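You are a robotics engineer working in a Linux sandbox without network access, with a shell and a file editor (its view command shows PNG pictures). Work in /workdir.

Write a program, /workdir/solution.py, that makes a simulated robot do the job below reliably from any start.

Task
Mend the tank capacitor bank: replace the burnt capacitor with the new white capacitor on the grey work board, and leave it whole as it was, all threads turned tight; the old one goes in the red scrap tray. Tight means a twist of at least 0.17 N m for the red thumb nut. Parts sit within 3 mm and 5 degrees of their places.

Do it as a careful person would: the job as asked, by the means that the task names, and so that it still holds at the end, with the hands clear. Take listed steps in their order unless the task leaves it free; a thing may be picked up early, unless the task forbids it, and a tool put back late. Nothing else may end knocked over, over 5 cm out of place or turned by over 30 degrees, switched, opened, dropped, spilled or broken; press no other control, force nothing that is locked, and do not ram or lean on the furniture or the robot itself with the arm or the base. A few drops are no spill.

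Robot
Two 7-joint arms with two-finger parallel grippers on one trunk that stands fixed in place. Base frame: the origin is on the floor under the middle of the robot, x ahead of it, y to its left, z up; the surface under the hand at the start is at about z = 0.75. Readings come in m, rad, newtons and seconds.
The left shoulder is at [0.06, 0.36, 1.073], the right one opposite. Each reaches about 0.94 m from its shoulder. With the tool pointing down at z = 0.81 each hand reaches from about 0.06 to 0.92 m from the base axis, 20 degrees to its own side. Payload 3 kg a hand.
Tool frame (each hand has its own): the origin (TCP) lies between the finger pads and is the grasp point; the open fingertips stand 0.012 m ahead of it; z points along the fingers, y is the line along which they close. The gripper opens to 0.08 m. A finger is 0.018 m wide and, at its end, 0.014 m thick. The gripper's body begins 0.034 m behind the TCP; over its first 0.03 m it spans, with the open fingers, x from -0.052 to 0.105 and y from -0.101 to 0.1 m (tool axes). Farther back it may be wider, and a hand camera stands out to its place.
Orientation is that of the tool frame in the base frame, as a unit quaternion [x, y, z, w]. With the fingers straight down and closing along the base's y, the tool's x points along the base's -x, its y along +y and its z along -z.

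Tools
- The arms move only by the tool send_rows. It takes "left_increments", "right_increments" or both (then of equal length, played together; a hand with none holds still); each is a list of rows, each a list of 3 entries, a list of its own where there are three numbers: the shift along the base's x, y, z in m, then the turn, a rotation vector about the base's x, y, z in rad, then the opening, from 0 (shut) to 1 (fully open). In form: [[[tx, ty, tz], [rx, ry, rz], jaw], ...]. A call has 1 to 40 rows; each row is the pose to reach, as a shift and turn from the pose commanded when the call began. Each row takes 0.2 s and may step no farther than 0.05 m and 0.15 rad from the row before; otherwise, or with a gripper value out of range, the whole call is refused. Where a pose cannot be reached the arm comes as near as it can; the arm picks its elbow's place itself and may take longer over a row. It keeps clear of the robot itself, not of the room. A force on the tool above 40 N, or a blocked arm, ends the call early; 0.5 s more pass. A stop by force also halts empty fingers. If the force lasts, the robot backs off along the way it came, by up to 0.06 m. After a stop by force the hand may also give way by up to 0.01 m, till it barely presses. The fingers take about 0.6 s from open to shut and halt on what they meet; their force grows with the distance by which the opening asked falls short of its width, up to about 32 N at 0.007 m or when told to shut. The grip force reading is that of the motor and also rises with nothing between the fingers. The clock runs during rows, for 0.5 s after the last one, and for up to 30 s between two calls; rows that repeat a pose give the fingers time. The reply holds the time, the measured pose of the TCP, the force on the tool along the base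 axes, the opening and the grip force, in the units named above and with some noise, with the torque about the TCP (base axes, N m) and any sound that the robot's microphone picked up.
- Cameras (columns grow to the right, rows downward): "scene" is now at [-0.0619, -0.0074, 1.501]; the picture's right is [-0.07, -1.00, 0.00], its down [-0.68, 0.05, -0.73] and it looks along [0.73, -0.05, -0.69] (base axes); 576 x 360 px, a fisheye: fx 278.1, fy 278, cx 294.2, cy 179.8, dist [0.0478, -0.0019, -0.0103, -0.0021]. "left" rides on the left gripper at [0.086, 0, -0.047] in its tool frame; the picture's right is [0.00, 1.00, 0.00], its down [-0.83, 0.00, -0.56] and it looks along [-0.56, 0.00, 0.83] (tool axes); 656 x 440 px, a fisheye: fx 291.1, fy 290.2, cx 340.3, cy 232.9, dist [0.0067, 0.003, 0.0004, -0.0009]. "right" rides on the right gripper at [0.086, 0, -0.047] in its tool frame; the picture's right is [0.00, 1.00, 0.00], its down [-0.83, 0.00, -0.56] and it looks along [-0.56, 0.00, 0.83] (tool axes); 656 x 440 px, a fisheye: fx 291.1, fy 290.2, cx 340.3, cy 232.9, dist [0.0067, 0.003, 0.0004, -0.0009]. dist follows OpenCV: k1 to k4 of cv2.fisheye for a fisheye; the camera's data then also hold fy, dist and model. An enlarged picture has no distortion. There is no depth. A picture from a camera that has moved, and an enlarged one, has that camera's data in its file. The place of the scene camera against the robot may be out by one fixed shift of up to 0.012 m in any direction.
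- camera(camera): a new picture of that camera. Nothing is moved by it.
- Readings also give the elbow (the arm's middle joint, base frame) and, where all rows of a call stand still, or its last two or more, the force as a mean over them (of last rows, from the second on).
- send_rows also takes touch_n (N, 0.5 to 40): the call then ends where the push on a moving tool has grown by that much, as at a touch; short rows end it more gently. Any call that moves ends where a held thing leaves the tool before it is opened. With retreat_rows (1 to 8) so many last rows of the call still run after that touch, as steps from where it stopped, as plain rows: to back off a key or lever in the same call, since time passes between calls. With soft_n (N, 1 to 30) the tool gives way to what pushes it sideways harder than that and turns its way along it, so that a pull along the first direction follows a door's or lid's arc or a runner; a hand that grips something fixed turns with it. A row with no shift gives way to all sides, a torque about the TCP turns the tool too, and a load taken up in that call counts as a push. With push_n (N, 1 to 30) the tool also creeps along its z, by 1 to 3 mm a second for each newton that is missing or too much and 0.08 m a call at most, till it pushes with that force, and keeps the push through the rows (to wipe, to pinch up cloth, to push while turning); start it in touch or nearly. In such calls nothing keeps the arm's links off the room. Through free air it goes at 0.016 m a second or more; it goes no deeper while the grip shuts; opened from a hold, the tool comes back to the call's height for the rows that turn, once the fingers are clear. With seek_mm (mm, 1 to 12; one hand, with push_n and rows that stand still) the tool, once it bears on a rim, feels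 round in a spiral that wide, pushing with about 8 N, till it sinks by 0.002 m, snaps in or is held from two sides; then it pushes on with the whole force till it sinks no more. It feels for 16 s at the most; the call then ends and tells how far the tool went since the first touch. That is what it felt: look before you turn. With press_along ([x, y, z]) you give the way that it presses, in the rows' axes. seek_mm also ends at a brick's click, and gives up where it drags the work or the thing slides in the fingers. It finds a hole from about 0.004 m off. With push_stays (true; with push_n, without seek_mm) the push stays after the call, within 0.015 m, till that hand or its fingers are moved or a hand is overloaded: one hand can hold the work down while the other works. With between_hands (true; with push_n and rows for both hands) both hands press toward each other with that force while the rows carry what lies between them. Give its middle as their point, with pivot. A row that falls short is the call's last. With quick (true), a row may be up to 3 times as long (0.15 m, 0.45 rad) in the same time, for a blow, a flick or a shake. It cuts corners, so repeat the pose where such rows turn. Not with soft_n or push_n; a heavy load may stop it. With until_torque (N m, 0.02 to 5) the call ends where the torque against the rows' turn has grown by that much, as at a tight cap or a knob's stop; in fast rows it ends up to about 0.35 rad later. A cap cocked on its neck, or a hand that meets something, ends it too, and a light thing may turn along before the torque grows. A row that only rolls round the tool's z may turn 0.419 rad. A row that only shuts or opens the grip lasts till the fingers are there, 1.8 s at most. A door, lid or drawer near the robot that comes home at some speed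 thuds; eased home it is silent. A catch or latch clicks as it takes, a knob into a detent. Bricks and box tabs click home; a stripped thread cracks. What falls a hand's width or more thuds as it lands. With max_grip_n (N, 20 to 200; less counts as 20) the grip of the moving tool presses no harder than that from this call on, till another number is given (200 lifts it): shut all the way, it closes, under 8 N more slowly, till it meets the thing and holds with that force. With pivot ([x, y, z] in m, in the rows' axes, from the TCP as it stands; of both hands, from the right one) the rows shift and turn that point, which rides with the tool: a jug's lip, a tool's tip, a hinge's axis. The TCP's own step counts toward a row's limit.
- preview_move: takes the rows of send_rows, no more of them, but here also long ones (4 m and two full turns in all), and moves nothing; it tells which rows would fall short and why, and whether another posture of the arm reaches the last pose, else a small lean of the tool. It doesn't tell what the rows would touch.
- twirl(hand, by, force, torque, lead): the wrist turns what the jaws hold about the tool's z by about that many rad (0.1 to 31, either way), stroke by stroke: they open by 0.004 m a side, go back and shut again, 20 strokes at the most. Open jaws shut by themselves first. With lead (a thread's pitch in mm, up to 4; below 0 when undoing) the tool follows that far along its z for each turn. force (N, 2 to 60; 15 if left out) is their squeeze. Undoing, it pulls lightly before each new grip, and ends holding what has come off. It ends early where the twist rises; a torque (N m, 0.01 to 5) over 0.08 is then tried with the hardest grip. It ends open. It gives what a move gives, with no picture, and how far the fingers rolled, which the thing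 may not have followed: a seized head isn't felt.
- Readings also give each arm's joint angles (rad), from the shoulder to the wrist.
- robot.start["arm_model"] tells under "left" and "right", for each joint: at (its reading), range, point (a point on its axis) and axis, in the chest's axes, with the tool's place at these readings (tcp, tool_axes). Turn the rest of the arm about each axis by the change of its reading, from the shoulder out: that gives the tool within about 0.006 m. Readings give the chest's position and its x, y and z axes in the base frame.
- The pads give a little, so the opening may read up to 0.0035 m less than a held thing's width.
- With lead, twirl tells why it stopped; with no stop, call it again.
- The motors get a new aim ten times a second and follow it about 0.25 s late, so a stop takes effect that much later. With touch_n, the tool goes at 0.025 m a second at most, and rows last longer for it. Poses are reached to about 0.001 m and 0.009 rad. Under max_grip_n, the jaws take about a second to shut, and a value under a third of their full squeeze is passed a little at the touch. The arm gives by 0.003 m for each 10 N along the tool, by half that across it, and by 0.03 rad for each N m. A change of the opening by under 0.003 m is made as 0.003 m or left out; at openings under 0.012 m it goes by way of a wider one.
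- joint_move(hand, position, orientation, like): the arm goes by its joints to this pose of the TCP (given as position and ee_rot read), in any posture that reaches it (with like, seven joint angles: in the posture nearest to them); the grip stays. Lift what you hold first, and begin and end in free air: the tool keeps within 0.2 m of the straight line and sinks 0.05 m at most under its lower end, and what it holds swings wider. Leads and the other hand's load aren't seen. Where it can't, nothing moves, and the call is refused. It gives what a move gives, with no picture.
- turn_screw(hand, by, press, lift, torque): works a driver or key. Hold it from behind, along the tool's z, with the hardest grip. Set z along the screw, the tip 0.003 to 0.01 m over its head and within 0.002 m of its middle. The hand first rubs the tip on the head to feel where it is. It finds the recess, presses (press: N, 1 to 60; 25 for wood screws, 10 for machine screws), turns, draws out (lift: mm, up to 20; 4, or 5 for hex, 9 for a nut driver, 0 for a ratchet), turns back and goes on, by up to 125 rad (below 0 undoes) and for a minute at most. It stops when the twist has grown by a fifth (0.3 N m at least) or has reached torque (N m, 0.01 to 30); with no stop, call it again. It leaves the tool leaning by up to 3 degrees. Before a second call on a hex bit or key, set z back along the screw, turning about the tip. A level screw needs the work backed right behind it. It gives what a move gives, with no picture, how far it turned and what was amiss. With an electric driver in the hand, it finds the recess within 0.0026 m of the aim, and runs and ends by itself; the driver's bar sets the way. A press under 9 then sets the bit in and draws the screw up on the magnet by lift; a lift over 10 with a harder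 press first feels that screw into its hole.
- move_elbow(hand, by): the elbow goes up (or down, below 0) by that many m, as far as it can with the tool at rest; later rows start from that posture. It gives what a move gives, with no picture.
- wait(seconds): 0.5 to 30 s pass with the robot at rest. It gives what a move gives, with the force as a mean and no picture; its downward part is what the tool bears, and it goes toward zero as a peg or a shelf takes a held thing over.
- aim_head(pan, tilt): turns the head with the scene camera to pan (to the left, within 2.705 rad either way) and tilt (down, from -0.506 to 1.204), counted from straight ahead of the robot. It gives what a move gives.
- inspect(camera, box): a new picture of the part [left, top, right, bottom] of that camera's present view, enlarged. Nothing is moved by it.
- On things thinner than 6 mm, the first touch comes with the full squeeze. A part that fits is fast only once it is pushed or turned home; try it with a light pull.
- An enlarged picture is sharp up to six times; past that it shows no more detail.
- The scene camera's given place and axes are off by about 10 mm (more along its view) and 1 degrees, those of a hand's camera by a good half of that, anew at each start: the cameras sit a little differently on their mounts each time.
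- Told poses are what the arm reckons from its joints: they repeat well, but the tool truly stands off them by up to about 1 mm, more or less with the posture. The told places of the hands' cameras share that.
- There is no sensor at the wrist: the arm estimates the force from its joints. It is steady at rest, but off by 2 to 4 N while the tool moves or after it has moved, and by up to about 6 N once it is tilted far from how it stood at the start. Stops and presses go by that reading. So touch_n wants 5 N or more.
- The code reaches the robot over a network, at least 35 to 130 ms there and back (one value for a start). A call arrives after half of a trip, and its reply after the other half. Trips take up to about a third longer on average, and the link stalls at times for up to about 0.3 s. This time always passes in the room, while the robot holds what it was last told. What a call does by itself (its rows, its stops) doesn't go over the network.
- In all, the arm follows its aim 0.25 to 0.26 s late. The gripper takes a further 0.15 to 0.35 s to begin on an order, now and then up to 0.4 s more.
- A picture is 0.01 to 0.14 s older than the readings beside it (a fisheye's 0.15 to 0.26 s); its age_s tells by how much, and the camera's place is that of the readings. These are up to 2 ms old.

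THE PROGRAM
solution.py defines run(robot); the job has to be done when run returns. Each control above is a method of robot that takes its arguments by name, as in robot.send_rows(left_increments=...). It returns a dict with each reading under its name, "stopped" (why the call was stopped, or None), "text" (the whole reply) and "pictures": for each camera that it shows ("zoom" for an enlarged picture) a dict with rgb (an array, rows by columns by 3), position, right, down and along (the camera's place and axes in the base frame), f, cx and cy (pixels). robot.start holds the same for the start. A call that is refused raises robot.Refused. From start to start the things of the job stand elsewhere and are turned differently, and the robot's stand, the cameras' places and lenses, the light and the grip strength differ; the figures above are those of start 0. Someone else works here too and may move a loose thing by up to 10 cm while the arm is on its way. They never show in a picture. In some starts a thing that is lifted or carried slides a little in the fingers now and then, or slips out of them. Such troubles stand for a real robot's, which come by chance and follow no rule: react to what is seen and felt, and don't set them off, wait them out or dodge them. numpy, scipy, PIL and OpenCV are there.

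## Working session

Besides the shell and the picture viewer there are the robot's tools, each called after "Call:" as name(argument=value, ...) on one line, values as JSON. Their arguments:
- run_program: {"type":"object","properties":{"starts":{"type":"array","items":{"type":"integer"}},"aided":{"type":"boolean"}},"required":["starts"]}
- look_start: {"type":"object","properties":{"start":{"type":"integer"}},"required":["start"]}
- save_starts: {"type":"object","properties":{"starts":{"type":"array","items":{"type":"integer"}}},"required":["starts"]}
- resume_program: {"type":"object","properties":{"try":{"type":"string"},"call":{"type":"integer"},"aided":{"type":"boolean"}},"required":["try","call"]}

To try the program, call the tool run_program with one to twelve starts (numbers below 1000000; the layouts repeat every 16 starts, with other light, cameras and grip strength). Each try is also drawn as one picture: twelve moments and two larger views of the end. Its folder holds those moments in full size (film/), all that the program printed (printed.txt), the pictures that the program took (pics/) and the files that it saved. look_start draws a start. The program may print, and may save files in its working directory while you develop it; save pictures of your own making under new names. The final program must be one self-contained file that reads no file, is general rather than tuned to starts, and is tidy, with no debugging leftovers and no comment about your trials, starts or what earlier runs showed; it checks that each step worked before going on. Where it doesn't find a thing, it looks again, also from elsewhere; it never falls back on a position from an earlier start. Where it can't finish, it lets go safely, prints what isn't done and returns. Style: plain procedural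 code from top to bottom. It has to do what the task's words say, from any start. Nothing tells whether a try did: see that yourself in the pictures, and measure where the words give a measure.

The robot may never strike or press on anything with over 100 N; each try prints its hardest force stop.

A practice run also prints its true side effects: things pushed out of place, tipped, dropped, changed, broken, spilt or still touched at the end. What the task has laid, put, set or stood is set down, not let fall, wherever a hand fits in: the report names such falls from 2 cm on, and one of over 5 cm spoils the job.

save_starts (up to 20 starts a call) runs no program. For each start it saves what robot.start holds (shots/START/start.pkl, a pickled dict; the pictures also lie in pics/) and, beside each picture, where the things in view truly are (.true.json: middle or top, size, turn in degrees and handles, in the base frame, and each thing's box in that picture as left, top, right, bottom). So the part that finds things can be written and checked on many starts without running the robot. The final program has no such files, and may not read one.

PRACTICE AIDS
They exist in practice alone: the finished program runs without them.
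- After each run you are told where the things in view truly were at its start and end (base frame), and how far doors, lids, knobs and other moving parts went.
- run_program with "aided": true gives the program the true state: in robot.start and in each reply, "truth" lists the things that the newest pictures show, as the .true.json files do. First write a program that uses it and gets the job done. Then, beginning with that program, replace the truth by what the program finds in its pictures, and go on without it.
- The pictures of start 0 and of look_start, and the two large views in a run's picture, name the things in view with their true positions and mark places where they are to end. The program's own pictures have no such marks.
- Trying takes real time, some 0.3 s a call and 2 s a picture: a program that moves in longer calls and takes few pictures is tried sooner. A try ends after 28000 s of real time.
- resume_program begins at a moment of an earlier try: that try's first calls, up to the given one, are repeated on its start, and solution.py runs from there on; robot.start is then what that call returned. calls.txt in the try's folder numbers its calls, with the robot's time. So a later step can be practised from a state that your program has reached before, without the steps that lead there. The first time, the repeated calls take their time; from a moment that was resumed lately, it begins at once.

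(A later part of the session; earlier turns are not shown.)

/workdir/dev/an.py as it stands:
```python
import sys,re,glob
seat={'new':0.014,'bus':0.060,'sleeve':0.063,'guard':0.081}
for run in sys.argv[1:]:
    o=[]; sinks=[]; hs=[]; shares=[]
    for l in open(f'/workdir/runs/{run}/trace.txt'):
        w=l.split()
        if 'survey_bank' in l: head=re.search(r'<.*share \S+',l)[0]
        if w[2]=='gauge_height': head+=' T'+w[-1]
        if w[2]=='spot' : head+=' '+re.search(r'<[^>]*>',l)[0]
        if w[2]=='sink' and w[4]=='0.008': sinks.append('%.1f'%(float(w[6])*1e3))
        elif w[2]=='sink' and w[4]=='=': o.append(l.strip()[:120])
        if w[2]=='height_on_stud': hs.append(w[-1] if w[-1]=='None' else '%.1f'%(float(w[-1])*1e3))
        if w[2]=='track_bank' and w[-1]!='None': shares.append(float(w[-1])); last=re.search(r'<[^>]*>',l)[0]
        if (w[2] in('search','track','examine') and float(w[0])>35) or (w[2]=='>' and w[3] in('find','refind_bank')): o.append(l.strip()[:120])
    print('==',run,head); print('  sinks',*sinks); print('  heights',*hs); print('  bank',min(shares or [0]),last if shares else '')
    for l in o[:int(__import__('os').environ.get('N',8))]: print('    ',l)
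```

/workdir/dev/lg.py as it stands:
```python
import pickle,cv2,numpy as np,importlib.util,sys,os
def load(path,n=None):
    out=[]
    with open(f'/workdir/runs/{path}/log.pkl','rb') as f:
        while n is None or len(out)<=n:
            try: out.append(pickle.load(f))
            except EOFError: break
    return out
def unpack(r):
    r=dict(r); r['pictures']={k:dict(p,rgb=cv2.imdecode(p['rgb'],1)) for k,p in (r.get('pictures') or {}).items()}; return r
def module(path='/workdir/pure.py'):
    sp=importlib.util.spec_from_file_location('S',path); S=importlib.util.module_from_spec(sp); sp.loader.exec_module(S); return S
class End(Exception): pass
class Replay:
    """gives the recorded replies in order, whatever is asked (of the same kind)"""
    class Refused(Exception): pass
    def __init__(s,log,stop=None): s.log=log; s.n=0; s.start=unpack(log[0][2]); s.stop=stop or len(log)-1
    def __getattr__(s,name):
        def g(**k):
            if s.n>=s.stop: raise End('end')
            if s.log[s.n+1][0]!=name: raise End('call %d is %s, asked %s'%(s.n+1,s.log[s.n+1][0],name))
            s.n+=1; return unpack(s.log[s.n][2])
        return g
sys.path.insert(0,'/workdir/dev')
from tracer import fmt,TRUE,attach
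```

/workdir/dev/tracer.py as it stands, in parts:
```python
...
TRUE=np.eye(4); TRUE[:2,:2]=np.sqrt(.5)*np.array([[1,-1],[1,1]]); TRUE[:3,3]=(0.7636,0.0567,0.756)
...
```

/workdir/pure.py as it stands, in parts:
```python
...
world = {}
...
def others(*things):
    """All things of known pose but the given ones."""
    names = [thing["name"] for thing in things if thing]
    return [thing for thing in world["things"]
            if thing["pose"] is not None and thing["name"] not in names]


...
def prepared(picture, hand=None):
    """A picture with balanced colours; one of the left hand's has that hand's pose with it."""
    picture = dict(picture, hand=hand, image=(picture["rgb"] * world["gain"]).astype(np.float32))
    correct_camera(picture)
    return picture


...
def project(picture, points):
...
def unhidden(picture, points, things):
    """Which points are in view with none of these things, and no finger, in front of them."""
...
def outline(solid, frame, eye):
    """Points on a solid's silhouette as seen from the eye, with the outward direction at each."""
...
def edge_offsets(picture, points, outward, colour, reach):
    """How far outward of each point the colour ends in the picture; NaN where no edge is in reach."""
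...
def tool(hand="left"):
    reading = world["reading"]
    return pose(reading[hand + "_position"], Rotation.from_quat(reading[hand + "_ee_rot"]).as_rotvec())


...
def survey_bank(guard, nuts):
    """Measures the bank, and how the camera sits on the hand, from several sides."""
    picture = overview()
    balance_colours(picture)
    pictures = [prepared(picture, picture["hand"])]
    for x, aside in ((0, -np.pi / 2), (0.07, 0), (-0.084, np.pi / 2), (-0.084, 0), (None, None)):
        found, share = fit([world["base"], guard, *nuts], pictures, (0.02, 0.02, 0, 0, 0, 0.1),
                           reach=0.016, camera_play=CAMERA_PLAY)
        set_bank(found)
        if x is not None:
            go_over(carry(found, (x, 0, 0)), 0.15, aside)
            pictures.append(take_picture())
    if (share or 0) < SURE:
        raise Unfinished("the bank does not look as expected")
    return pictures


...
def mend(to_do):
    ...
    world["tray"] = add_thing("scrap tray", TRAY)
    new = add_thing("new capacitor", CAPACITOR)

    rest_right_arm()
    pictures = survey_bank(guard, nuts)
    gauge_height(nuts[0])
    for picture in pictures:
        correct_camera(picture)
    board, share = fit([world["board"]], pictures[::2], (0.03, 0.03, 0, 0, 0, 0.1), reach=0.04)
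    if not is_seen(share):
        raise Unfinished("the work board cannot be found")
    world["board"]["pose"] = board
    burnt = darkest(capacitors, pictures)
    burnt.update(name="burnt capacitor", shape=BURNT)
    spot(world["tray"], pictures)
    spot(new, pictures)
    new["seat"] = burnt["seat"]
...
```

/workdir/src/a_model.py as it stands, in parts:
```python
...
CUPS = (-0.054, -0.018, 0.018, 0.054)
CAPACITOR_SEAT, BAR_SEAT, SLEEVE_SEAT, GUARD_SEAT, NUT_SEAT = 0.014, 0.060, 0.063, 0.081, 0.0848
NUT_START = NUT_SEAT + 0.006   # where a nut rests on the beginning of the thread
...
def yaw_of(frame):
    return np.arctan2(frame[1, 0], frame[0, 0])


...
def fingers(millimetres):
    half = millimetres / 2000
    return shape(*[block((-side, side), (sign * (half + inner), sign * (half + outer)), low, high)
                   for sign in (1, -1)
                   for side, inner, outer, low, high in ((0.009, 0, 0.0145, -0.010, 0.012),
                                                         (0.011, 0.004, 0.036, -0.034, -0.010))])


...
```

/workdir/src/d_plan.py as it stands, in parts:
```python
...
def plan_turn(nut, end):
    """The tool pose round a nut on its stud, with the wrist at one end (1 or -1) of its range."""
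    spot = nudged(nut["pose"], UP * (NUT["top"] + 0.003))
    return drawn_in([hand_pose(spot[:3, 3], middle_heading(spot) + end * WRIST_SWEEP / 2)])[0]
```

```bash
cd /workdir; N=7 python3 dev/an.py 013_start{16,19,21,22,26,27,28,31} | cut -c1-200
```

```text
== 013_start16 <0.2 -0.2 -0.0 y-0.0 l0.0> mount [  7.1   3.2  -6.1  -0.  -10.1  -1.2] share 0.9342 T0.7497 <-207.4 -33.7 -0.3 y-54.3 l0.0> <-22.8 70.6 -0.3 y-49.7 l0.0>
  sinks 0.1 0.6 -0.3 1.0 0.8 -0.4 0.3 -0.7 12.7 31.9 27.3 31.4 35.6 39.0 39.6 1.6 -0.1 0.2 16.3 14.4 16.9 13.6 16.5 -1.3 0.1 -0.9
  heights 13.2 60.3 62.7 63.5 81.0 91.5 91.1 90.6 85.5 90.8 85.8
  bank 0.929 <3.7 -1.8 -0.3 y-1.1 l0.0>
     205.2 79 > find guard
     208.5 81    search guard (pic) = (<1.4 139.0 -6.3 y1.0 l0.0>,0.9141)
     214.7 85    search guard (pic,pic) 0.06 (1.571) = (<1.3 139.6 -6.3 y1.0 l0.0>,0.9413)
     214.7 85    search guard (pic,pic) 0.06 (1.571,0.8) (0.01,0.01,0.01,0.3) = (<1.2 139.8 -5.7 y1.0 l4.3>,0.9413)
     214.7 85    examine guard <1.4 139.0 -6.3 y1.0 l0.0> = True <1.3 139.6 -6.3 y1.0 l0.0> loose
== 013_start19 <-0.3 -1.1 -0.0 y-0.0 l0.0> mount [-3.8 -0.7 -6.6 -5.2  2.4 -0.8] share 0.9617 T0.7500 <-261.5 33.0 -0.0 y-89.5 l0.0> <-213.3 -44.5 -0.0 y-47.8 l0.0>
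  sinks 0.9 0.8 0.4 0.2 0.8 -0.2 -0.2 -0.3 -0.4 0.3 -0.3 -0.1 1.1 -0.5
  heights 13.0 60.2 63.0 62.9 80.9 91.1 90.8 90.2 86.0 90.8 85.6
  bank 0.9235 <1.5 -0.7 -0.0 y0.3 l0.0>
== 013_start21 <0.2 -0.7 0.0 y0.0 l0.0> mount [ 6.1  5.   1.  -9.1 -2.8 -2.6] share 0.9355 T0.7502 <-194.1 43.9 0.2 y-65.3 l0.0> <-238.9 -67.2 0.2 y-45.5 l0.0>
  sinks -0.5 -0.0 -0.4 0.2 0.1 -0.4 0.7 -0.0 31.5 28.7 37.9 32.3 38.1 14.3 38.2 38.9 -0.1 -0.4 -0.1 0.0 17.0 16.7 18.0 -0.3 0.7 0.8
  heights 13.4 60.4 62.9 63.1 81.0 90.8 90.5 90.3 86.1 90.6 85.7
  bank 0.572 <2.2 0.0 0.2 y-1.0 l0.0>
     205.3 82    search guard (pic) = (<0.4 155.0 -5.8 y0.5 l0.0>,0.7871)
     205.3 82    track guard = True <0.4 155.0 -5.8 y0.5 l0.0> 0
     375.0 209    search guard (pic) = (<-56.2 155.4 -5.8 y0.5 l0.0>,0.2494)
     375.0 209    track guard = True <4.6 155.8 -5.8 y0.4 l0.0> 0.05437
     381.0 214    search bus bar (pic) = (<-207.3 132.0 -5.8 y5.3 l0.0>,0.6555)
     381.0 214    track bus bar = True <-207.3 131.9 -5.9 y5.3 l0.0> 0
== 013_start22 <0.4 -0.4 0.0 y-0.0 l0.0> mount [ 3.4  3.1  5.9 -7.5  2.4 -8.7] share 0.9493 T0.7494 <-257.1 33.5 -0.6 y-0.0 l0.0> <-172.2 57.8 -0.6 y-49.3 l0.0>
  sinks 0.3 0.1 -0.1 0.2 0.8 -0.1 1.5 0.1 -0.5 0.4 -0.5 15.6 14.8 17.3 14.1 17.0 15.7 15.2 14.7 -0.0 0.4 0.5 -0.6
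  heights 13.5 59.7 63.2 62.5 80.6 90.9 90.9 90.5 85.3 90.7 85.7
  bank 0.9267 <2.6 -0.3 -0.6 y-2.1 l0.0>
== 013_start26 <-0.6 0.4 0.0 y0.0 l0.0> mount [ 2.1 -0.8  0.8 -5.9  0.9  3.8] share 0.9549 T0.7495 <-262.4 34.4 -0.5 y-89.8 l0.0> <55.5 72.4 -0.5 y-47.5 l0.0>
  sinks 0.0 0.1 0.2 0.2 1.0 0.6 -0.3 0.0 -0.4 0.5 -0.0 0.1 -0.6 -0.5
  heights 13.8 60.2 63.8 63.6 81.0 91.3 90.6 90.6 85.4 90.8 85.7
  bank 0.9316 <-0.6 1.9 -0.5 y-0.7 l0.0>
== 013_start27 <-0.7 -0.2 0.0 y0.1 l0.0> mount [ 2.6  2.4  8.4  2.8 -8.9  5.9] share 0.9296 T0.7500 <-257.6 33.0 -0.0 y0.8 l0.0> <3.1 80.4 -0.0 y-45.4 l0.0>
  sinks 0.7 0.4 0.0 0.1 -0.1 -0.3 0.6 1.1 0.1 0.2 0.1 0.4 0.1 0.1
  heights 13.5 60.2 63.5 63.4 81.0 91.1 91.0 90.4 86.2 91.2 85.6
  bank 0.724 <-1.0 2.7 0.0 y0.5 l0.0>
     217.4 86    search guard (pic) = (<-2.3 154.0 -6.0 y0.6 l0.0>,0.5913)
     217.4 86    track guard = True <-2.3 154.0 -6.0 y0.6 l0.0> 0
     324.9 157    search bus bar (pic) = (<-114.4 119.2 -6.0 y-0.4 l0.0>,0.6507)
     324.9 157    track bus bar = True <-114.4 119.0 -6.3 y-0.3 l0.0> 0.02037
== 013_start28 <-0.4 0.6 0.0 y-0.1 l0.0> mount [ 2.1  4.   3.7 12.4 -5.9 -4.7] share 0.9419 T0.7496 <-201.4 38.7 -0.4 y-63.4 l0.0> <-70.3 71.9 -0.4 y-36.7 l0.0>
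  sinks -0.5 -0.4 0.0 0.5 0.2 0.1 0.2 0.1 0.1 0.1 0.5 -0.6 -0.3 -0.8
  heights 13.5 59.9 63.1 63.5 80.8 91.2 90.7 90.5 85.2 90.9 85.7
  bank 0.865 <-0.2 3.8 -0.4 y-0.3 l0.0>
== 013_start31 <0.1 1.0 0.0 y0.1 l0.0> mount [ 1.1 -0.8  0.4  1.6 -0.6  1.2] share 0.9552 T0.7498 <-260.0 35.1 -0.2 y-86.3 l0.0> <-180.5 -73.5 -0.2 y-42.2 l0.0>
  sinks -0.6 -0.6 0.1 -0.0 0.8 0.1 0.6 0.2 -0.0 0.5 0.4 0.1 -0.8 -0.5
  heights 13.9 60.4 63.4 63.7 80.9 91.1 90.7 90.6 85.2 91.0 85.7
  bank 0.9197 <1.0 4.5 -0.2 y0.4 l0.0>
```

```bash
cd /workdir; tail -12 runs/013_start30/trace.txt | cut -c1-130; echo; sed -n '/transfer sleeve 2 (0.084/,$p' runs/013_start24/trace.txt | grep -v " aim " | cut -c1-140; grep -E "spot|gauge" runs/013_start{17,33}/trace.txt | cut -c1-170
```

```text
 222.3 97    track_bank = True <0.4 1.1 -0.0 y0.7 l0.0> 0.7334
 222.3 97    aim plan_grasp sleeve 2 parked 0.05 = <84.3 2.1 82.2 y90.0 l0.0> 
 229.3 101    lift sleeve 2 = None grip [ 0.  -0.  18.8]
 232.6 103    track_load = None grip [ 0.   0.  17.9]
 232.6 103    aim plan_release sleeve 2 parked 0.014 = <-48.2 78.4 17.9 y90.0 l0.2> 
 235.2 105    sink 0.7739 0.008 = 0.0009257 F[-0.3, -0.4, -0.1]
 237.6 108 > transfer bus bar parked
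 240.1 110    track_bank = False <0.5 1.2 -0.0 y0.6 l0.0> 0.484
 240.1 110 > refind_bank
 273.0 114    track_bank = False <4.0 137.6 -0.0 y0.1 l0.0> 0.05928
 273.0 114 > refind_bank
 274.9 116 > withdraw

 365.0 195 > transfer sleeve 2 (0.084,0.063)
 373.1 201    lift sleeve 2 = None grip [ 0.3  0.  14.4]
 376.6 203    track_load = None grip [ 0.3  0.  14. ]
 376.6 203    track_bank = True <0.5 1.1 -0.0 y0.3 l0.0> 0.8964
 380.7 205    sink 0.833 0.008 = -0.0004052 F[1.7, 0.2, 1.4]
 383.1 208    track_bank = True <0.5 1.1 -0.0 y0.3 l0.0> 1
 383.1 208    height_on_stud sleeve 2 = 0.063 
 383.1 208 > transfer sleeve 1 (-0.084,0.063)
 392.4 214    lift sleeve 1 = None grip [-0.4  0.  13.7]
 395.8 216    track_load = None grip [-0.4  0.  13.7]
 395.8 216    track_bank = False <0.6 1.3 -0.0 y0.3 l0.0> 0.4605
 395.8 216 > refind_bank
 398.3 218 > withdraw
 431.1 220    track_load = None grip [-0.4  0.  14.2]
 433.7 222    sink 0.7702 0.008 = -7.699e-05 F[-0.2, 0.4, 0.4]
runs/013_start17/trace.txt:  26.3 14    gauge_height nut 1 = None table 0.7502
runs/013_start17/trace.txt:  26.3 14    spot scrap tray (pic,pic,pic,pic) = None <-260.8 33.4 0.2 y-89.6 l0.0> board <0.6 -0.1 0.2 y0.0 l0.0>
runs/013_start17/trace.txt:  26.3 14    spot new capacitor (pic,pic,pic,pic) = None <17.3 -79.4 0.2 y-46.9 l0.0> board <0.6 -0.1 0.2 y0.0 l0.0>
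runs/013_start33/trace.txt:  26.3 14    gauge_height nut 1 = None table 0.7496
runs/013_start33/trace.txt:  26.3 14    spot scrap tray (pic,pic,pic,pic) = None <-260.8 34.5 -0.4 y-89.6 l0.0> board <0.9 0.5 -0.4 y-0.0 l0.0>
runs/013_start33/trace.txt:  26.3 14    spot new capacitor (pic,pic,pic,pic) = None <16.5 -78.1 -0.4 y-47.8 l0.0> board <0.9 0.5 -0.4 y-0.0 l0.0>
```

```bash
cd /workdir; cat > dev/vw.py <<'EOF'
from lg import *
import copy
def replay(run,stop,path='/workdir/pure.py',hook=None):
    """replays a run with a given program up to a call; returns module and the robot"""
    S=module(path); R=Replay(load(run,stop),stop)
    if hook: hook(S,R)
    try: S.run(R)
    except End as e:
        if str(e)!='end': print('replay ended:',e)
    return S,R
def draw(S,pic,things,zoom=2,box=None,raw=False):
    im=np.clip(pic['image']*255*1.3,0,255).astype(np.uint8)[...,::-1].copy(); im=cv2.resize(im,None,fx=zoom,fy=zoom,interpolation=cv2.INTER_CUBIC)
    for t in things:
        for solid in t['shape']['marks']:
            P,O=S.outline(solid,t['pose'],pic['eye']); free=S.unhidden(pic,P+0.0007*O,S.others(t)+[t])
            if not free.any(): continue
            P,O=P[free],O[free]; f=S.edge_offsets(pic,P,O,solid['colour'],0.0015)
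            for p,ok in zip(S.project(pic,P),np.abs(f)<0.0015): cv2.circle(im,tuple(np.rint((p+0.5)*zoom-0.5).astype(int)),1,(0,255,0) if ok else (255,0,255),-1)
    if box: im=im[box[1]*zoom:box[3]*zoom,box[0]*zoom:box[2]*zoom]
    return im
def snaps(run,calls,path):
    """world states right after the pictures of these calls"""
    out={}
    def hook(S,R):
        f=S.take_picture
        def g():
            p=f()
            if R.n in calls: W=S.world; out[R.n]=(p,copy.deepcopy({k:v for k,v in W.items() if k not in('robot','picture')},{id(t['shape']):t['shape'] for t in W['things']}))
            return p
        S.take_picture=g
    S,R=replay(run,max(calls),path,hook); return S,out
EOF
cp pure.py dev/v013.py; cd dev; cat > t22.py <<'EOF'
from vw import *
ims=[]
for run,c in (('013_start30',110),('013_start24',216)):
    S,o=snaps(run,[c],'v013.py'); p,W=o[c]; S.world.update(W); print(W['gain']*255)
    ims.append(draw(S,p,[W['base']],2,(60,60,620,340)))
cv2.imwrite('/tmp/a.png',np.vstack(ims))
EOF
python3 t22.py
```

```text
[0.86703698 0.85195126 0.82728112]
Looking for the sleeve 2 again: it slipped out of the fingers.
Looking for the bus bar again: it slipped out of the fingers.
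[0.93100865 0.92052685 0.92702734]
```

View /tmp/a.png

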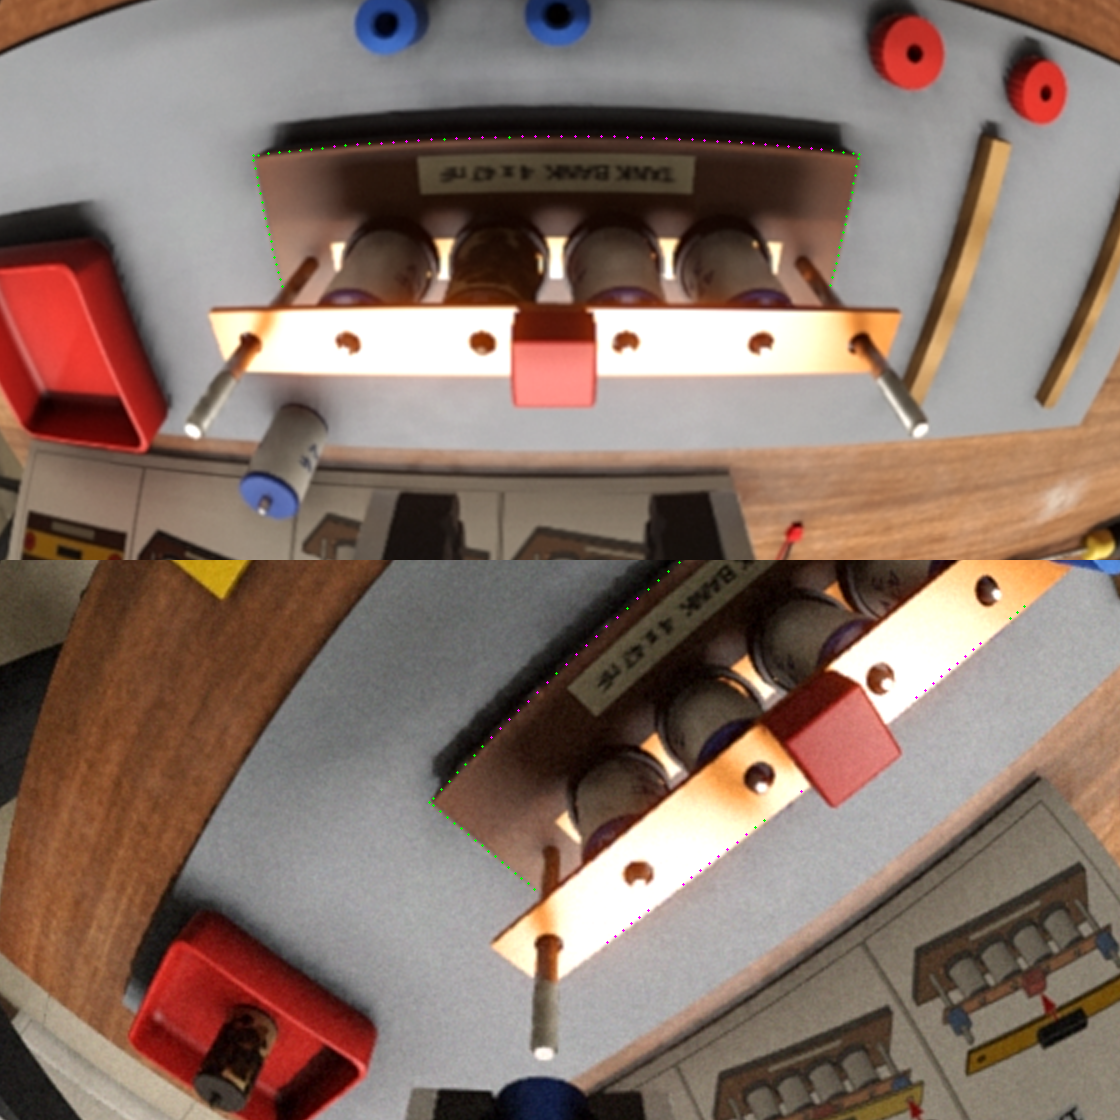

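```bash
cd /workdir; sed -n '/transfer guard (0/,/transfer nut/p' runs/013_start22/trace.txt | grep -E "lift|load|sink|aim|bank" | cut -c1-110 | sed 's/plan_release guard (0,0.081) 0.014//; s/= None//; s/F\[.*//' | awk '{printf "%s%s", $0, (/sink|lift/?"\n":" |")}' | sed 's/  */ /g' | cut -c1-230; cd dev; python3 - <<'EOF'
from lg import *
np.set_printoptions(suppress=True)
for run,name,a,b in (('013_start22','guard',195,275),('013_start21','bus bar',160,215)):
  L=load(run); print(run)
  for i in range(a,b):
    n,k,r=L[i]
    if n=='camera':
        t=[t for t in r['truth'] if name in t['name']]; bs=[t for t in r['truth'] if 'base' in t['name']]
        p=np.array(L[i-1][2]['left_position']); q=L[i-1][2]['left_ee_rot']
        if t: t=t[0]; print(i,((np.linalg.inv(TRUE)[:3,:3]@(np.array(t['centre'])-p))*1e3).round(1),t['yaw'],t.get('tilt'),t['foot_top_z'],'tool z %.4f'%p[2],'o',L[i-1][2]['left_opening'],[ (x['yaw'],x['centre']) for x in bs])
EOF
```

```text
 363.6 190 aim plan_grasp guard (0,0.081) 0.05 = <-0.1 155.8 10.8 y90.4 l0.0> | 369.6 194 lift guard grip [ 0.6 0. 18.6]
 372.7 196 track_load grip [ 1.7 0. 18.7] | 372.7 196 track_bank = True <2.1 0.6 -0.6 y-0.8 l0.0> 0.984 | 372.7 196 aim = <2.1 -1.1 99.1 y89.3 l0.0> | 376.6 199 sink 0.8551 0.008 = 0.01557 
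 378.9 202 track_load grip [ 0.7 -0. 19. ] | 378.9 202 track_bank = True <2.4 0.4 -0.6 y-0.9 l0.0> 0.984 | 378.9 202 aim = <2.4 -0.2 99.4 y88.3 l0.0> | 383.1 205 sink 0.8554 0.008 = 0.01483 
 385.4 208 track_load grip [ 0.5 -0. 19. ] | 385.4 208 track_bank = True <2.2 0.3 -0.6 y-0.9 l0.0> 0.984 | 385.4 208 aim = <2.2 -0.2 99.4 y87.9 l0.0> | 389.3 211 sink 0.8554 0.008 = 0.01734 
 391.5 214 track_load grip [ 0.9 -0. 18.5] | 391.5 214 track_bank = True <2.3 0.4 -0.6 y-0.9 l0.0> 0.984 | 391.5 214 aim = <2.3 -0.6 98.9 y88.1 l0.0> | 395.8 217 sink 0.8549 0.008 = 0.01405 
 398.1 220 track_load grip [ 0.3 -0. 19.3] | 398.1 220 track_bank = True <2.2 0.4 -0.6 y-0.8 l0.0> 0.984 | 398.1 220 aim = <2.2 0.1 99.7 y88.1 l0.0> | 402.2 223 sink 0.8557 0.008 = 0.01696 
 404.7 226 track_load grip [ 0.7 -0. 18.7] | 404.7 226 track_bank = True <2.3 0.5 -0.6 y-0.9 l0.0> 0.984 | 404.7 226 aim = <2.3 -0.2 99.1 y87.9 l0.0> | 408.6 229 sink 0.8551 0.008 = 0.01573 
 410.8 232 track_load grip [ 1. -0. 18.2] | 410.8 232 track_bank = True <2.3 0.3 -0.6 y-0.9 l0.0> 0.984 | 410.8 232 aim = <2.3 -0.7 98.6 y88.2 l0.0> | 414.8 235 sink 0.8546 0.008 = 0.01517 
 417.2 238 track_load grip [ 1.1 -0. 18. ] | 417.2 238 track_bank = True <2.1 0.3 -0.6 y-0.9 l0.0> 0.984 | 417.2 238 aim = <2.1 -0.8 98.4 y88.2 l0.0> | 421.4 241 sink 0.8544 0.008 = 0.01467 
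 425.7 244 track_load grip [ 1.4 -0. 17.9] | 425.7 244 aim plan_release guard parked 0.014 = <-0.3 155.7 11.3 y89.1 l0.0> | 428.5 246 sink 0.7673 0.008 = -4.164e-05 
 432.5 251 aim plan_grasp guard (0,0.081) 0.05 = <0.4 157.2 10.9 y89.2 l0.0> | 439.0 255 lift guard grip [ 0.3 0. 17. ]
 442.0 257 track_load grip [ 1.2 -0. 16.6] | 442.0 257 track_bank = True <2.3 0.2 -0.6 y-0.8 l0.0> 0.984 | 442.0 257 aim = <2.3 -1.0 97.0 y88.3 l0.2> | 445.3 259 sink 0.853 0.008 = 0.0004151 
 447.6 262 track_bank = True <2.3 0.2 -0.6 y-0.9 l0.0> 1 |
013_start22
196 [ 0.1  3.3 -8.4] -136.0 0 [0.87, 0.889] tool z 0.8874 o 0.0493 [(-136.0, [0.765, 0.058, 0.806])]
202 [ 0.4  3.  -7.9] -136.0 1 [0.869, 0.89] tool z 0.8869 o 0.0493 [(-136.0, [0.765, 0.058, 0.806])]
208 [-0.   3.8 -7.6] -137.0 1 [0.869, 0.891] tool z 0.8876 o 0.0493 [(-136.0, [0.765, 0.058, 0.806])]
214 [ 0.1  3.3 -7.5] -137.0 1 [0.87, 0.891] tool z 0.8875 o 0.0493 [(-136.0, [0.765, 0.058, 0.806])]
220 [-0.1  3.6 -7.3] -137.0 1 [0.868, 0.892] tool z 0.8873 o 0.0493 [(-136.0, [0.765, 0.058, 0.806])]
226 [-0.4  3.6 -6.9] -137.0 1 [0.87, 0.891] tool z 0.8879 o 0.0493 [(-136.0, [0.765, 0.058, 0.806])]
232 [ 0.5  3.2 -7. ] -137.0 1 [0.869, 0.89] tool z 0.8870 o 0.0493 [(-136.0, [0.765, 0.058, 0.806])]
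238 [-0.6  3.5 -7. ] -137.0 1 [0.868, 0.89] tool z 0.8860 o 0.0493 [(-136.0, [0.765, 0.058, 0.806])]
244 [ 0.4  3.  -6.9] -136.0 1 [0.764, 0.785] tool z 0.7819 o 0.0493 [(-136.0, [0.765, 0.058, 0.806])]
249 [  0.6   3.4 -37.8] -136.0 0 [0.75, 0.769] tool z 0.7968 o 0.0621 [(-136.0, [0.765, 0.058, 0.806])]
251 [ -1.3   1.6 -70.1] -136.0 0 [0.75, 0.769] tool z 0.8291 o 0.0621 [(-136.0, [0.765, 0.058, 0.806])]
257 [ 0.6  2.3 -6.1] -135.0 0 [0.87, 0.89] tool z 0.8861 o 0.0493 [(-136.0, [0.765, 0.058, 0.806])]
262 [ -0.6   2.4 -37.2] -136.0 0 [0.837, 0.856] tool z 0.8832 o 0.0621 [(-136.0, [0.765, 0.058, 0.806])]
264 [-173.9  -76.4   16.6] -136.0 0 [0.837, 0.856] tool z 0.8294 o 0.0362 [(-136.0, [0.765, 0.058, 0.806])]
270 [-84.4   3.3 -35.6] -136.0 0 [0.837, 0.856] tool z 0.8816 o 0.0238 [(-136.0, [0.765, 0.058, 0.806])]
013_start21
161 [ -0.2   2.5 -12.1] -135.0 0 [0.87, 0.888] tool z 0.8911 o 0.0194 [(-135.0, [0.764, 0.057, 0.806])]
167 [ -0.5   1.9 -11.6] -133.0 3 [0.864, 0.891] tool z 0.8896 o 0.0196 [(-135.0, [0.764, 0.057, 0.806])]
173 [ -0.3   2.  -11.4] -133.0 3 [0.866, 0.892] tool z 0.8904 o 0.0196 [(-135.0, [0.764, 0.057, 0.806])]
179 [ -0.8   1.8 -10.9] -132.0 1 [0.869, 0.889] tool z 0.8899 o 0.0194 [(-135.0, [0.764, 0.057, 0.806])]
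185 [-0.4  1.7 -9.9] -132.0 3 [0.866, 0.892] tool z 0.8889 o 0.0196 [(-135.0, [0.764, 0.057, 0.806])]
191 [  0.1   1.8 -10.2] -132.0 0 [0.869, 0.888] tool z 0.8882 o 0.0194 [(-135.0, [0.764, 0.057, 0.806])]
197 [-0.8  1.6 -9.9] -131.0 2 [0.867, 0.889] tool z 0.8879 o 0.0194 [(-135.0, [0.764, 0.057, 0.806])]
203 [-0.8  1.8 -9.6] -131.0 2 [0.869, 0.888] tool z 0.8876 o 0.0194 [(-135.0, [0.764, 0.057, 0.806])]
209 [-0.1  2.  -8.8] -130.0 2 [0.764, 0.782] tool z 0.7818 o 0.0194 [(-135.0, [0.764, 0.057, 0.806])]
214 [  0.2   2.6 -40.2] -130.0 0 [0.75, 0.767] tool z 0.7982 o 0.0325 [(-135.0, [0.764, 0.057, 0.806])]
```

```bash
cd /workdir/dev; sed -e 's/CAMERA_PLAY = .*/CAMERA_PLAY = (0.01, 0.01, 0.02, 0.02, 0.02, 0.02)/' -e 's/((0, -np.pi \/ 2), (0.07, 0), (-0.084, np.pi \/ 2), (-0.084, 0), (None, None))/((0.07, 0), (-0.084, 0), (-0.084, np.pi \/ 2), (0, -np.pi \/ 2), (None, None))/' -e 's/pictures\[::2\]/pictures[:3]/' -e 's/NUT\["top"\] + 0.003/NUT["top"] + 0.002/' v013.py > v012.py
cat > snap.py <<'EOF'
from vw import *
# saves, for each picture of a run, the state just after it was taken; and each sink
run,path=sys.argv[1],sys.argv[2]; out=[]
def state(S):
    W=S.world; names={id(getattr(S,k)):k for k in ('NUT','SLEEVE','CAPACITOR','BURNT','BAR','GUARD','BASE','TRAY','BOARD')}
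    return dict(things=[dict(copy.deepcopy({k:v for k,v in t.items() if k!='shape'}),shape=names[id(t['shape'])]) for t in W['things']],held=W['held'] and W['held']['name'],mount=W['mount'].copy(),gain=W['gain'].copy(),table=W['table'],reading={k:v for k,v in W['reading'].items() if k!='pictures'},opening=W['opening'])
def hook(S,R):
    f=S.take_picture
    def g():
        p=f(); out.append(('pic',R.n,state(S),R.log[R.n][2])); return p
    S.take_picture=g; h=S.sink
    def sink(*a):
        st=state(S); r=h(*a); out.append(('sink',R.n,state(S),(a,r,st))); return r
    S.sink=sink
    S.print=lambda *a:None
L=load(run); S,R=replay(run,len(L)-1,path,hook); print(run,R.n,len(L)-1)
os.makedirs('/tmp/snap',exist_ok=True); pickle.dump(out,open(f'/tmp/snap/{run}.pkl','wb'))
EOF
cat >> vw.py <<'EOF'
def restore(S,st,reply=None):
    W=S.world; W.clear(); W.update(copy.deepcopy(st))
    for t in W['things']: t['shape']=getattr(S,t['shape'])
    by={t['name']:t for t in W['things']}; W.update(held=by.get(st['held']),base=by['bank'],board=by['work board'],tray=by['scrap tray'])
    if reply is not None: return by,S.prepared(unpack(reply)['pictures']['left'],dict(pose=S.tool(),shape=S.fingers(round(W['reading']['left_opening']*1000))))
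    return by
def snapped(run): return pickle.load(open(f'/tmp/snap/{run}.pkl','rb'))
import glob
def allruns(): return sorted(os.path.basename(f)[:-4] for f in glob.glob('/tmp/snap/*.pkl'))
EOF
export OMP_NUM_THREADS=1 OPENBLAS_NUM_THREADS=1; ( for s in 2 4 7 9 13; do echo 012_start$s v012.py; done; for s in 16 17 19 21 22 24 26 27 28 30 31 33; do echo 013_start$s v013.py; done ) | xargs -P2 -L1 python3 snap.py | tr '\n' ';'
cat > t23.py <<'EOF'
from vw import *
S=module(); inv=np.linalg.inv
for run in allruns():
    n={}
    for kind,i,st,x in snapped(run):
        if kind!='sink' or st['held'] not in('guard','bus bar') or x[0][0]<0.8: continue
        k=n[st['held']]=n.get(st['held'],0)+1
        if k>2: continue
        by=restore(S,st); h=S.world['held']; B=inv(S.world['base']['pose']); H=B@h['pose']; T=B@S.tool(); g=h['grip']
        print(run[4:],i,h['name'][:3],k,'MISS' if x[1]>0.003 else ' ok ','part x %.1f y %.1f yaw %.2f'%(H[0,3]*1e3,H[1,3]*1e3,np.degrees(S.yaw_of(H))),'| tool yaw %.2f'%(np.degrees(S.yaw_of(T))-90),'y %.1f'%(T[1,3]*1e3),'roll %.2f pitch %.2f'%(np.degrees(T[0,2]),np.degrees(T[1,2])),'| grip x %.1f z %.1f'%(g[0,3]*1e3,g[2,3]*1e3))
EOF
echo; python3 t23.py
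```

```text
012_start2 316 316;012_start4 318 318;012_start7 323 323;012_start9 322 322;012_start13 316 316;013_start16 405 405;013_start17 141 141;013_start19 313 313;013_start21 396 396;013_start22 366 366;013_start26 323 323;013_start27 324 324;013_start28 305 305;013_start24 228 228;013_start31 308 308;013_start33 139 139;013_start30 119 119;
start13 163 bus 1 MISS part x -0.3 y -0.5 yaw -0.18 | tool yaw -0.81 y -0.0 roll -0.98 pitch -0.03 | grip x -0.5 z 21.8
start13 168 bus 2  ok  part x 0.4 y -1.2 yaw -0.08 | tool yaw 0.14 y -1.9 roll 0.34 pitch -0.23 | grip x 0.8 z 20.9
start13 207 gua 1  ok  part x 0.2 y -0.8 yaw -0.26 | tool yaw -0.27 y -1.0 roll 0.26 pitch -0.02 | grip x 0.3 z 17.9
start2 168 bus 1  ok  part x 0.4 y -0.4 yaw -0.02 | tool yaw -0.40 y -0.5 roll -0.00 pitch -0.00 | grip x 0.1 z 20.7
start2 208 gua 1  ok  part x 0.3 y -0.6 yaw 0.02 | tool yaw -0.00 y -0.6 roll 0.06 pitch 0.15 | grip x -0.0 z 17.4
start4 164 bus 1  ok  part x -0.3 y -0.9 yaw -0.14 | tool yaw 0.35 y -1.4 roll -0.38 pitch -0.28 | grip x 0.5 z 21.6
start4 204 gua 1 MISS part x 0.6 y -0.4 yaw 0.57 | tool yaw 0.74 y -1.1 roll 0.72 pitch 0.05 | grip x 0.7 z 17.4
start4 210 gua 2  ok  part x 0.2 y -0.3 yaw -0.47 | tool yaw -0.25 y -1.1 roll -0.27 pitch -0.24 | grip x 0.9 z 17.6
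start7 161 bus 1  ok  part x -0.3 y -0.8 yaw 0.22 | tool yaw 0.00 y -0.2 roll -0.00 pitch -0.00 | grip x -0.7 z 21.4
start7 208 gua 1  ok  part x -0.0 y -0.6 yaw -0.23 | tool yaw 0.11 y -0.0 roll -0.21 pitch -0.09 | grip x -0.5 z 18.5
start9 167 bus 1  ok  part x 0.0 y -0.4 yaw 0.13 | tool yaw -0.05 y -1.1 roll -0.11 pitch -0.04 | grip x 0.8 z 20.6
start9 206 gua 1  ok  part x -0.2 y -1.1 yaw -0.22 | tool yaw -0.11 y -1.1 roll -0.11 pitch -0.04 | grip x 0.0 z 17.2
start16 184 bus 1 MISS part x -0.4 y -0.8 yaw -0.35 | tool yaw 0.04 y -1.3 roll 0.89 pitch 0.25 | grip x 0.4 z 21.6
start16 190 bus 2 MISS part x -0.0 y -0.3 yaw 0.23 | tool yaw 2.64 y 1.8 roll 0.52 pitch 0.23 | grip x -2.2 z 23.0
start16 267 gua 1 MISS part x 0.4 y 0.2 yaw 0.25 | tool yaw 0.76 y 0.0 roll 0.60 pitch -0.24 | grip x 0.3 z 17.8
start16 273 gua 2 MISS part x 0.1 y -0.2 yaw 0.51 | tool yaw 1.24 y -0.4 roll 0.81 pitch -0.15 | grip x 0.3 z 18.3
start19 159 bus 1  ok  part x 0.3 y -0.5 yaw 0.01 | tool yaw 0.25 y -1.7 roll -0.19 pitch 0.17 | grip x 1.1 z 21.2
start19 198 gua 1  ok  part x 0.1 y -0.5 yaw -0.17 | tool yaw 0.01 y -0.5 roll 0.11 pitch 0.04 | grip x -0.0 z 17.8
start21 164 bus 1 MISS part x 0.2 y -0.3 yaw -0.37 | tool yaw 1.14 y -2.7 roll -0.51 pitch 0.03 | grip x 2.4 z 20.2
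start21 170 bus 2 MISS part x 0.8 y -0.8 yaw -0.40 | tool yaw 1.75 y -2.8 roll -0.93 pitch -0.15 | grip x 2.1 z 20.4
start21 267 gua 1 MISS part x -0.2 y -0.3 yaw -0.49 | tool yaw -0.49 y -0.1 roll -0.38 pitch -0.28 | grip x -0.1 z 18.0
start21 273 gua 2 MISS part x -0.6 y -0.8 yaw -0.25 | tool yaw -0.25 y -0.5 roll -0.51 pitch -0.58 | grip x -0.1 z 18.0
start22 159 bus 1  ok  part x 0.1 y -0.6 yaw 0.08 | tool yaw 0.12 y -1.2 roll -0.35 pitch -0.65 | grip x 0.8 z 20.1
start22 199 gua 1 MISS part x 0.2 y -0.1 yaw -0.57 | tool yaw -0.49 y -1.9 roll -0.30 pitch 0.12 | grip x 1.7 z 18.7
start22 205 gua 2 MISS part x 0.0 y -0.2 yaw -0.18 | tool yaw -1.02 y -0.9 roll -0.51 pitch 0.04 | grip x 0.7 z 19.0
start24 192 bus 1  ok  part x 0.5 y -0.6 yaw 0.08 | tool yaw 0.01 y -2.0 roll 0.17 pitch 0.19 | grip x 1.2 z 21.6
start26 177 bus 1  ok  part x 0.7 y -0.5 yaw 0.02 | tool yaw 0.34 y -0.3 roll 0.19 pitch -0.17 | grip x -0.1 z 21.8
start26 216 gua 1  ok  part x 0.2 y -0.3 yaw -0.05 | tool yaw 0.02 y -1.1 roll -0.07 pitch 0.47 | grip x 0.7 z 17.7
start27 165 bus 1  ok  part x 0.5 y -0.3 yaw 0.09 | tool yaw 0.24 y -2.3 roll -0.04 pitch -0.51 | grip x 2.1 z 19.9
start27 212 gua 1  ok  part x 0.0 y -0.4 yaw -0.42 | tool yaw 0.47 y -1.8 roll -0.30 pitch 0.12 | grip x 1.3 z 18.0
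start28 159 bus 1  ok  part x -0.1 y -0.2 yaw -0.23 | tool yaw -0.30 y -0.2 roll -0.00 pitch -0.00 | grip x -0.0 z 20.4
start28 198 gua 1  ok  part x -0.1 y -0.7 yaw 0.19 | tool yaw -0.13 y -1.6 roll 0.08 pitch 0.41 | grip x 0.8 z 17.5
start31 159 bus 1  ok  part x 0.8 y -0.3 yaw -0.41 | tool yaw 0.20 y -1.9 roll -0.04 pitch 0.11 | grip x 1.5 z 20.9
start31 198 gua 1  ok  part x 0.2 y -0.7 yaw -0.09 | tool yaw -0.15 y -1.6 roll 0.02 pitch 0.26 | grip x 0.9 z 17.8
```

```bash
cd /workdir/dev; cat > t24.py <<'EOF'
from lg import *
from scipy.spatial.transform import Rotation as Rot
np.set_printoptions(suppress=True,precision=2,linewidth=150)
L=load('013_start22'); cp=cr=None; Rb=TRUE[:3,:3]
for i,(n,k,r) in enumerate(L[:160]):
    if n in('camera','preview_move'): continue
    p=np.array(r['left_position']); q=Rot.from_quat(r['left_ee_rot']); d=''
    if n=='send_rows' and 'left_increments' in k and cp is not None:
        rows=k['left_increments']; cp=cp+rows[-1][0]; cr=Rot.from_rotvec(rows[-1][1])*cr; d='%s %s'%((Rb.T@rows[-1][0]*1e3).round(1),np.degrees(Rb.T@rows[-1][1]).round(1))
        if 70<i<112 or i>148: print(i,'%-44s'%d,'e',(Rb.T@(p-cp)*1e3).round(1),np.degrees(Rb.T@(q*cr.inv()).as_rotvec()).round(2),'STOP' if r['stopped'] else '')
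    if cp is None or r['stopped']: cp,cr=p,q
EOF
python3 t24.py
```

```text
71 [-174.7  -78.5  116.2] [-0.4 -0.2  0.2]      e [ 0.1  0.  -0.2] [-0.26  0.02 -0.09] 
73 [  0.9   0.5 -32.8] [ 0.3 -0.  -1.1]         e [-0.2  0.3  0.1] [-0.13  0.32 -0.1 ] 
74 [  0.    0.  -30.3] [0. 0. 0.]               e [ 0.1  0.4 -0.3] [-0.13  0.32 -0.1 ] 
75 [0. 0. 0.] [0. 0. 0.]                        e [ 0.2  0.4 -0.1] [-0.13  0.32 -0.1 ] 
76 [ 0.   0.  23.4] [ 0.  0. -0.]               e [0.3 0.5 0.1] [-0.13  0.32 -0.1 ] 
77 [ -2.8 157.5 -96.6] [-0.  -0.3  1.1]         e [ 0.2 -0.1 -0. ] [-0.17  0.11 -0.16] 
79 [ 0.1  1.1 -9.5] [0.  0.2 0.5]               e [-0.2  0.1  0.3] [-0.2  -0.11 -0.17] 
80 [  0.    0.  -12.4] [-0. -0. -0.]            e [-0.  -0.5  8.2] [-0.34  0.21 -0.17] STOP
81 [0. 0. 0.] [0. 0. 0.]                        e [-0.1 -0.1 -0.1] [ 0.15 -0.06 -0.  ] 
82 [ 0.  0. 30.] [0. 0. 0.]                     e [ 0.1  0.7 -0.4] [ 0. -0.  0.] 
84 [ -81.4 -157.3   91. ] [ 0.  -0.1 -0.5]      e [ 0.4  0.5 -0.5] [ 0.21  0.09 -0.17] 
86 [ -0.7   1.6 -19.9] [-0.2 -0.1  0.2]         e [-0.1  0.7 -0.3] [ 0.26 -0.02  0.13] 
87 [  0.    0.  -30.2] [-0. -0. -0.]            e [ 0.   0.8 -0.4] [0.36 0.03 0.03] 
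88 [0. 0. 0.] [0. 0. 0.]                        e [ 0.1  0.7 -0.2] [0.36 0.03 0.03] 
89 [ 0.  0. 41.] [ 0. -0.  0.]                  e [-0.2  0.7 -0.1] [0.36 0.03 0.13] 
90 [ 82.7  74.7 -90.1] [  0.    0.1 -15.3]      e [0.2 0.7 0.2] [ 0.21 -0.03  0.09] 
92 [ -0.4   0.  -10.7] [ 0.1 -0.   0. ]         e [ 0.5  0.8 -0.3] [0.07 0.01 0.05] 
93 [  0.    0.  -11.5] [-0. -0. -0.]            e [0.5 0.5 8. ] [0.07 0.01 0.05] STOP
94 [0. 0. 0.] [0. 0. 0.]                        e [ 0.1  0.1 -0.1] [0. 0. 0.] 
95 [ 0.  0. 30.] [0. 0. 0.]                     e [-0.9 -0.1  0.1] [0. 0. 0.] 
97 [ 86.4 -77.7  83. ] [-0. -0. 15.]            e [-1.  -0.5  0.3] [ 0.04 -0.11 -0.17] 
99 [  0.6   0.  -20.2] [-0.   0.1  0.2]         e [-0.3  0.3 -0.8] [ 0.09 -0.21  0.13] 
100 [  0.    0.  -28.9] [-0. -0.  0.]            e [-0.1 -0.2  0.7] [ 0.09 -0.21  0.13] 
101 [0. 0. 0.] [0. 0. 0.]                        e [-0.8 -0.2 -0.1] [ 0.09 -0.21  0.13] 
102 [ 0.  0. 41.] [-0. -0.  0.]                  e [-0.5 -0.2 -0.7] [ 0.09 -0.21  0.13] 
103 [-38.9  78.3 -89.4] [-0.   0.1 -0.3]         e [-0.5  0.3 -0.2] [ 0.19 -0.27 -0.18] 
105 [ -0.1  -0.4 -11.4] [-0.1  0.1  0.3]         e [-0.8  0.3  0.2] [-0.09  0.    0.12] 
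106 [  0.    0.  -12.4] [ 0.  0. -0.]            e [ 0.  -0.6  9. ] [-0.09  0.    0.12] STOP
107 [0. 0. 0.] [0. 0. 0.]                        e [-0.6  1.  -0.1] [ 0.  0. -0.] 
108 [ 0.  0. 30.] [0. 0. 0.]                     e [-0.2  0.6 -0.1] [ 0.  0. -0.] 
110 [-45.8 -77.2  81.1] [ 0.2 -0.3 -1.2]         e [-0.8  0.6 -0.8] [ 0.11  0.04 -0.02] 
149 [ 16.1 120.  -12.2] [-0.2  0.1 60.4]         e [ 0.   0.  -0.1] [-0.04  0.11 -0.18] 
151 [ -0.3  -1.2 -29.4] [ 0.  -0.1  0.8]         e [0.6 0.1 0.5] [-0.2   0.17 -0.14] 
152 [  0.    0.  -30.6] [-0. -0. -0.]            e [-0.1 -0.1 -0.8] [-0.2   0.17 -0.14] 
153 [0. 0. 0.] [0. 0. 0.]                        e [ 0.1 -0.1 -0.5] [-0.2   0.17 -0.14] 
154 [0.  0.  5.2] [-0. -0.  0.]                  e [-0.2  0.1 -0.8] [-0.2   0.17 -0.14] 
155 [   2.5 -118.7  114.3] [-0.  -0.1 -1.8]      e [ 0.1 -0.3 -0.3] [ 0.26  0.04 -0.19] 
157 [ -0.2   0.4 -10.3] [-0.4  0.1  0.1]         e [0.1 0.  0.1] [-0.1   0.08  0.15] 
158 [  0.    0.  -51.4] [ 0. -0. -0.]            e [ 0.1 -0.8 42. ] [ 0.17 -0.3   0.  ] STOP
159 [  0.    0.  -41.9] [-0.  0.  0.]            e [0.2 0.1 7.5] [-0.41  0.7  -0.11] STOP
```

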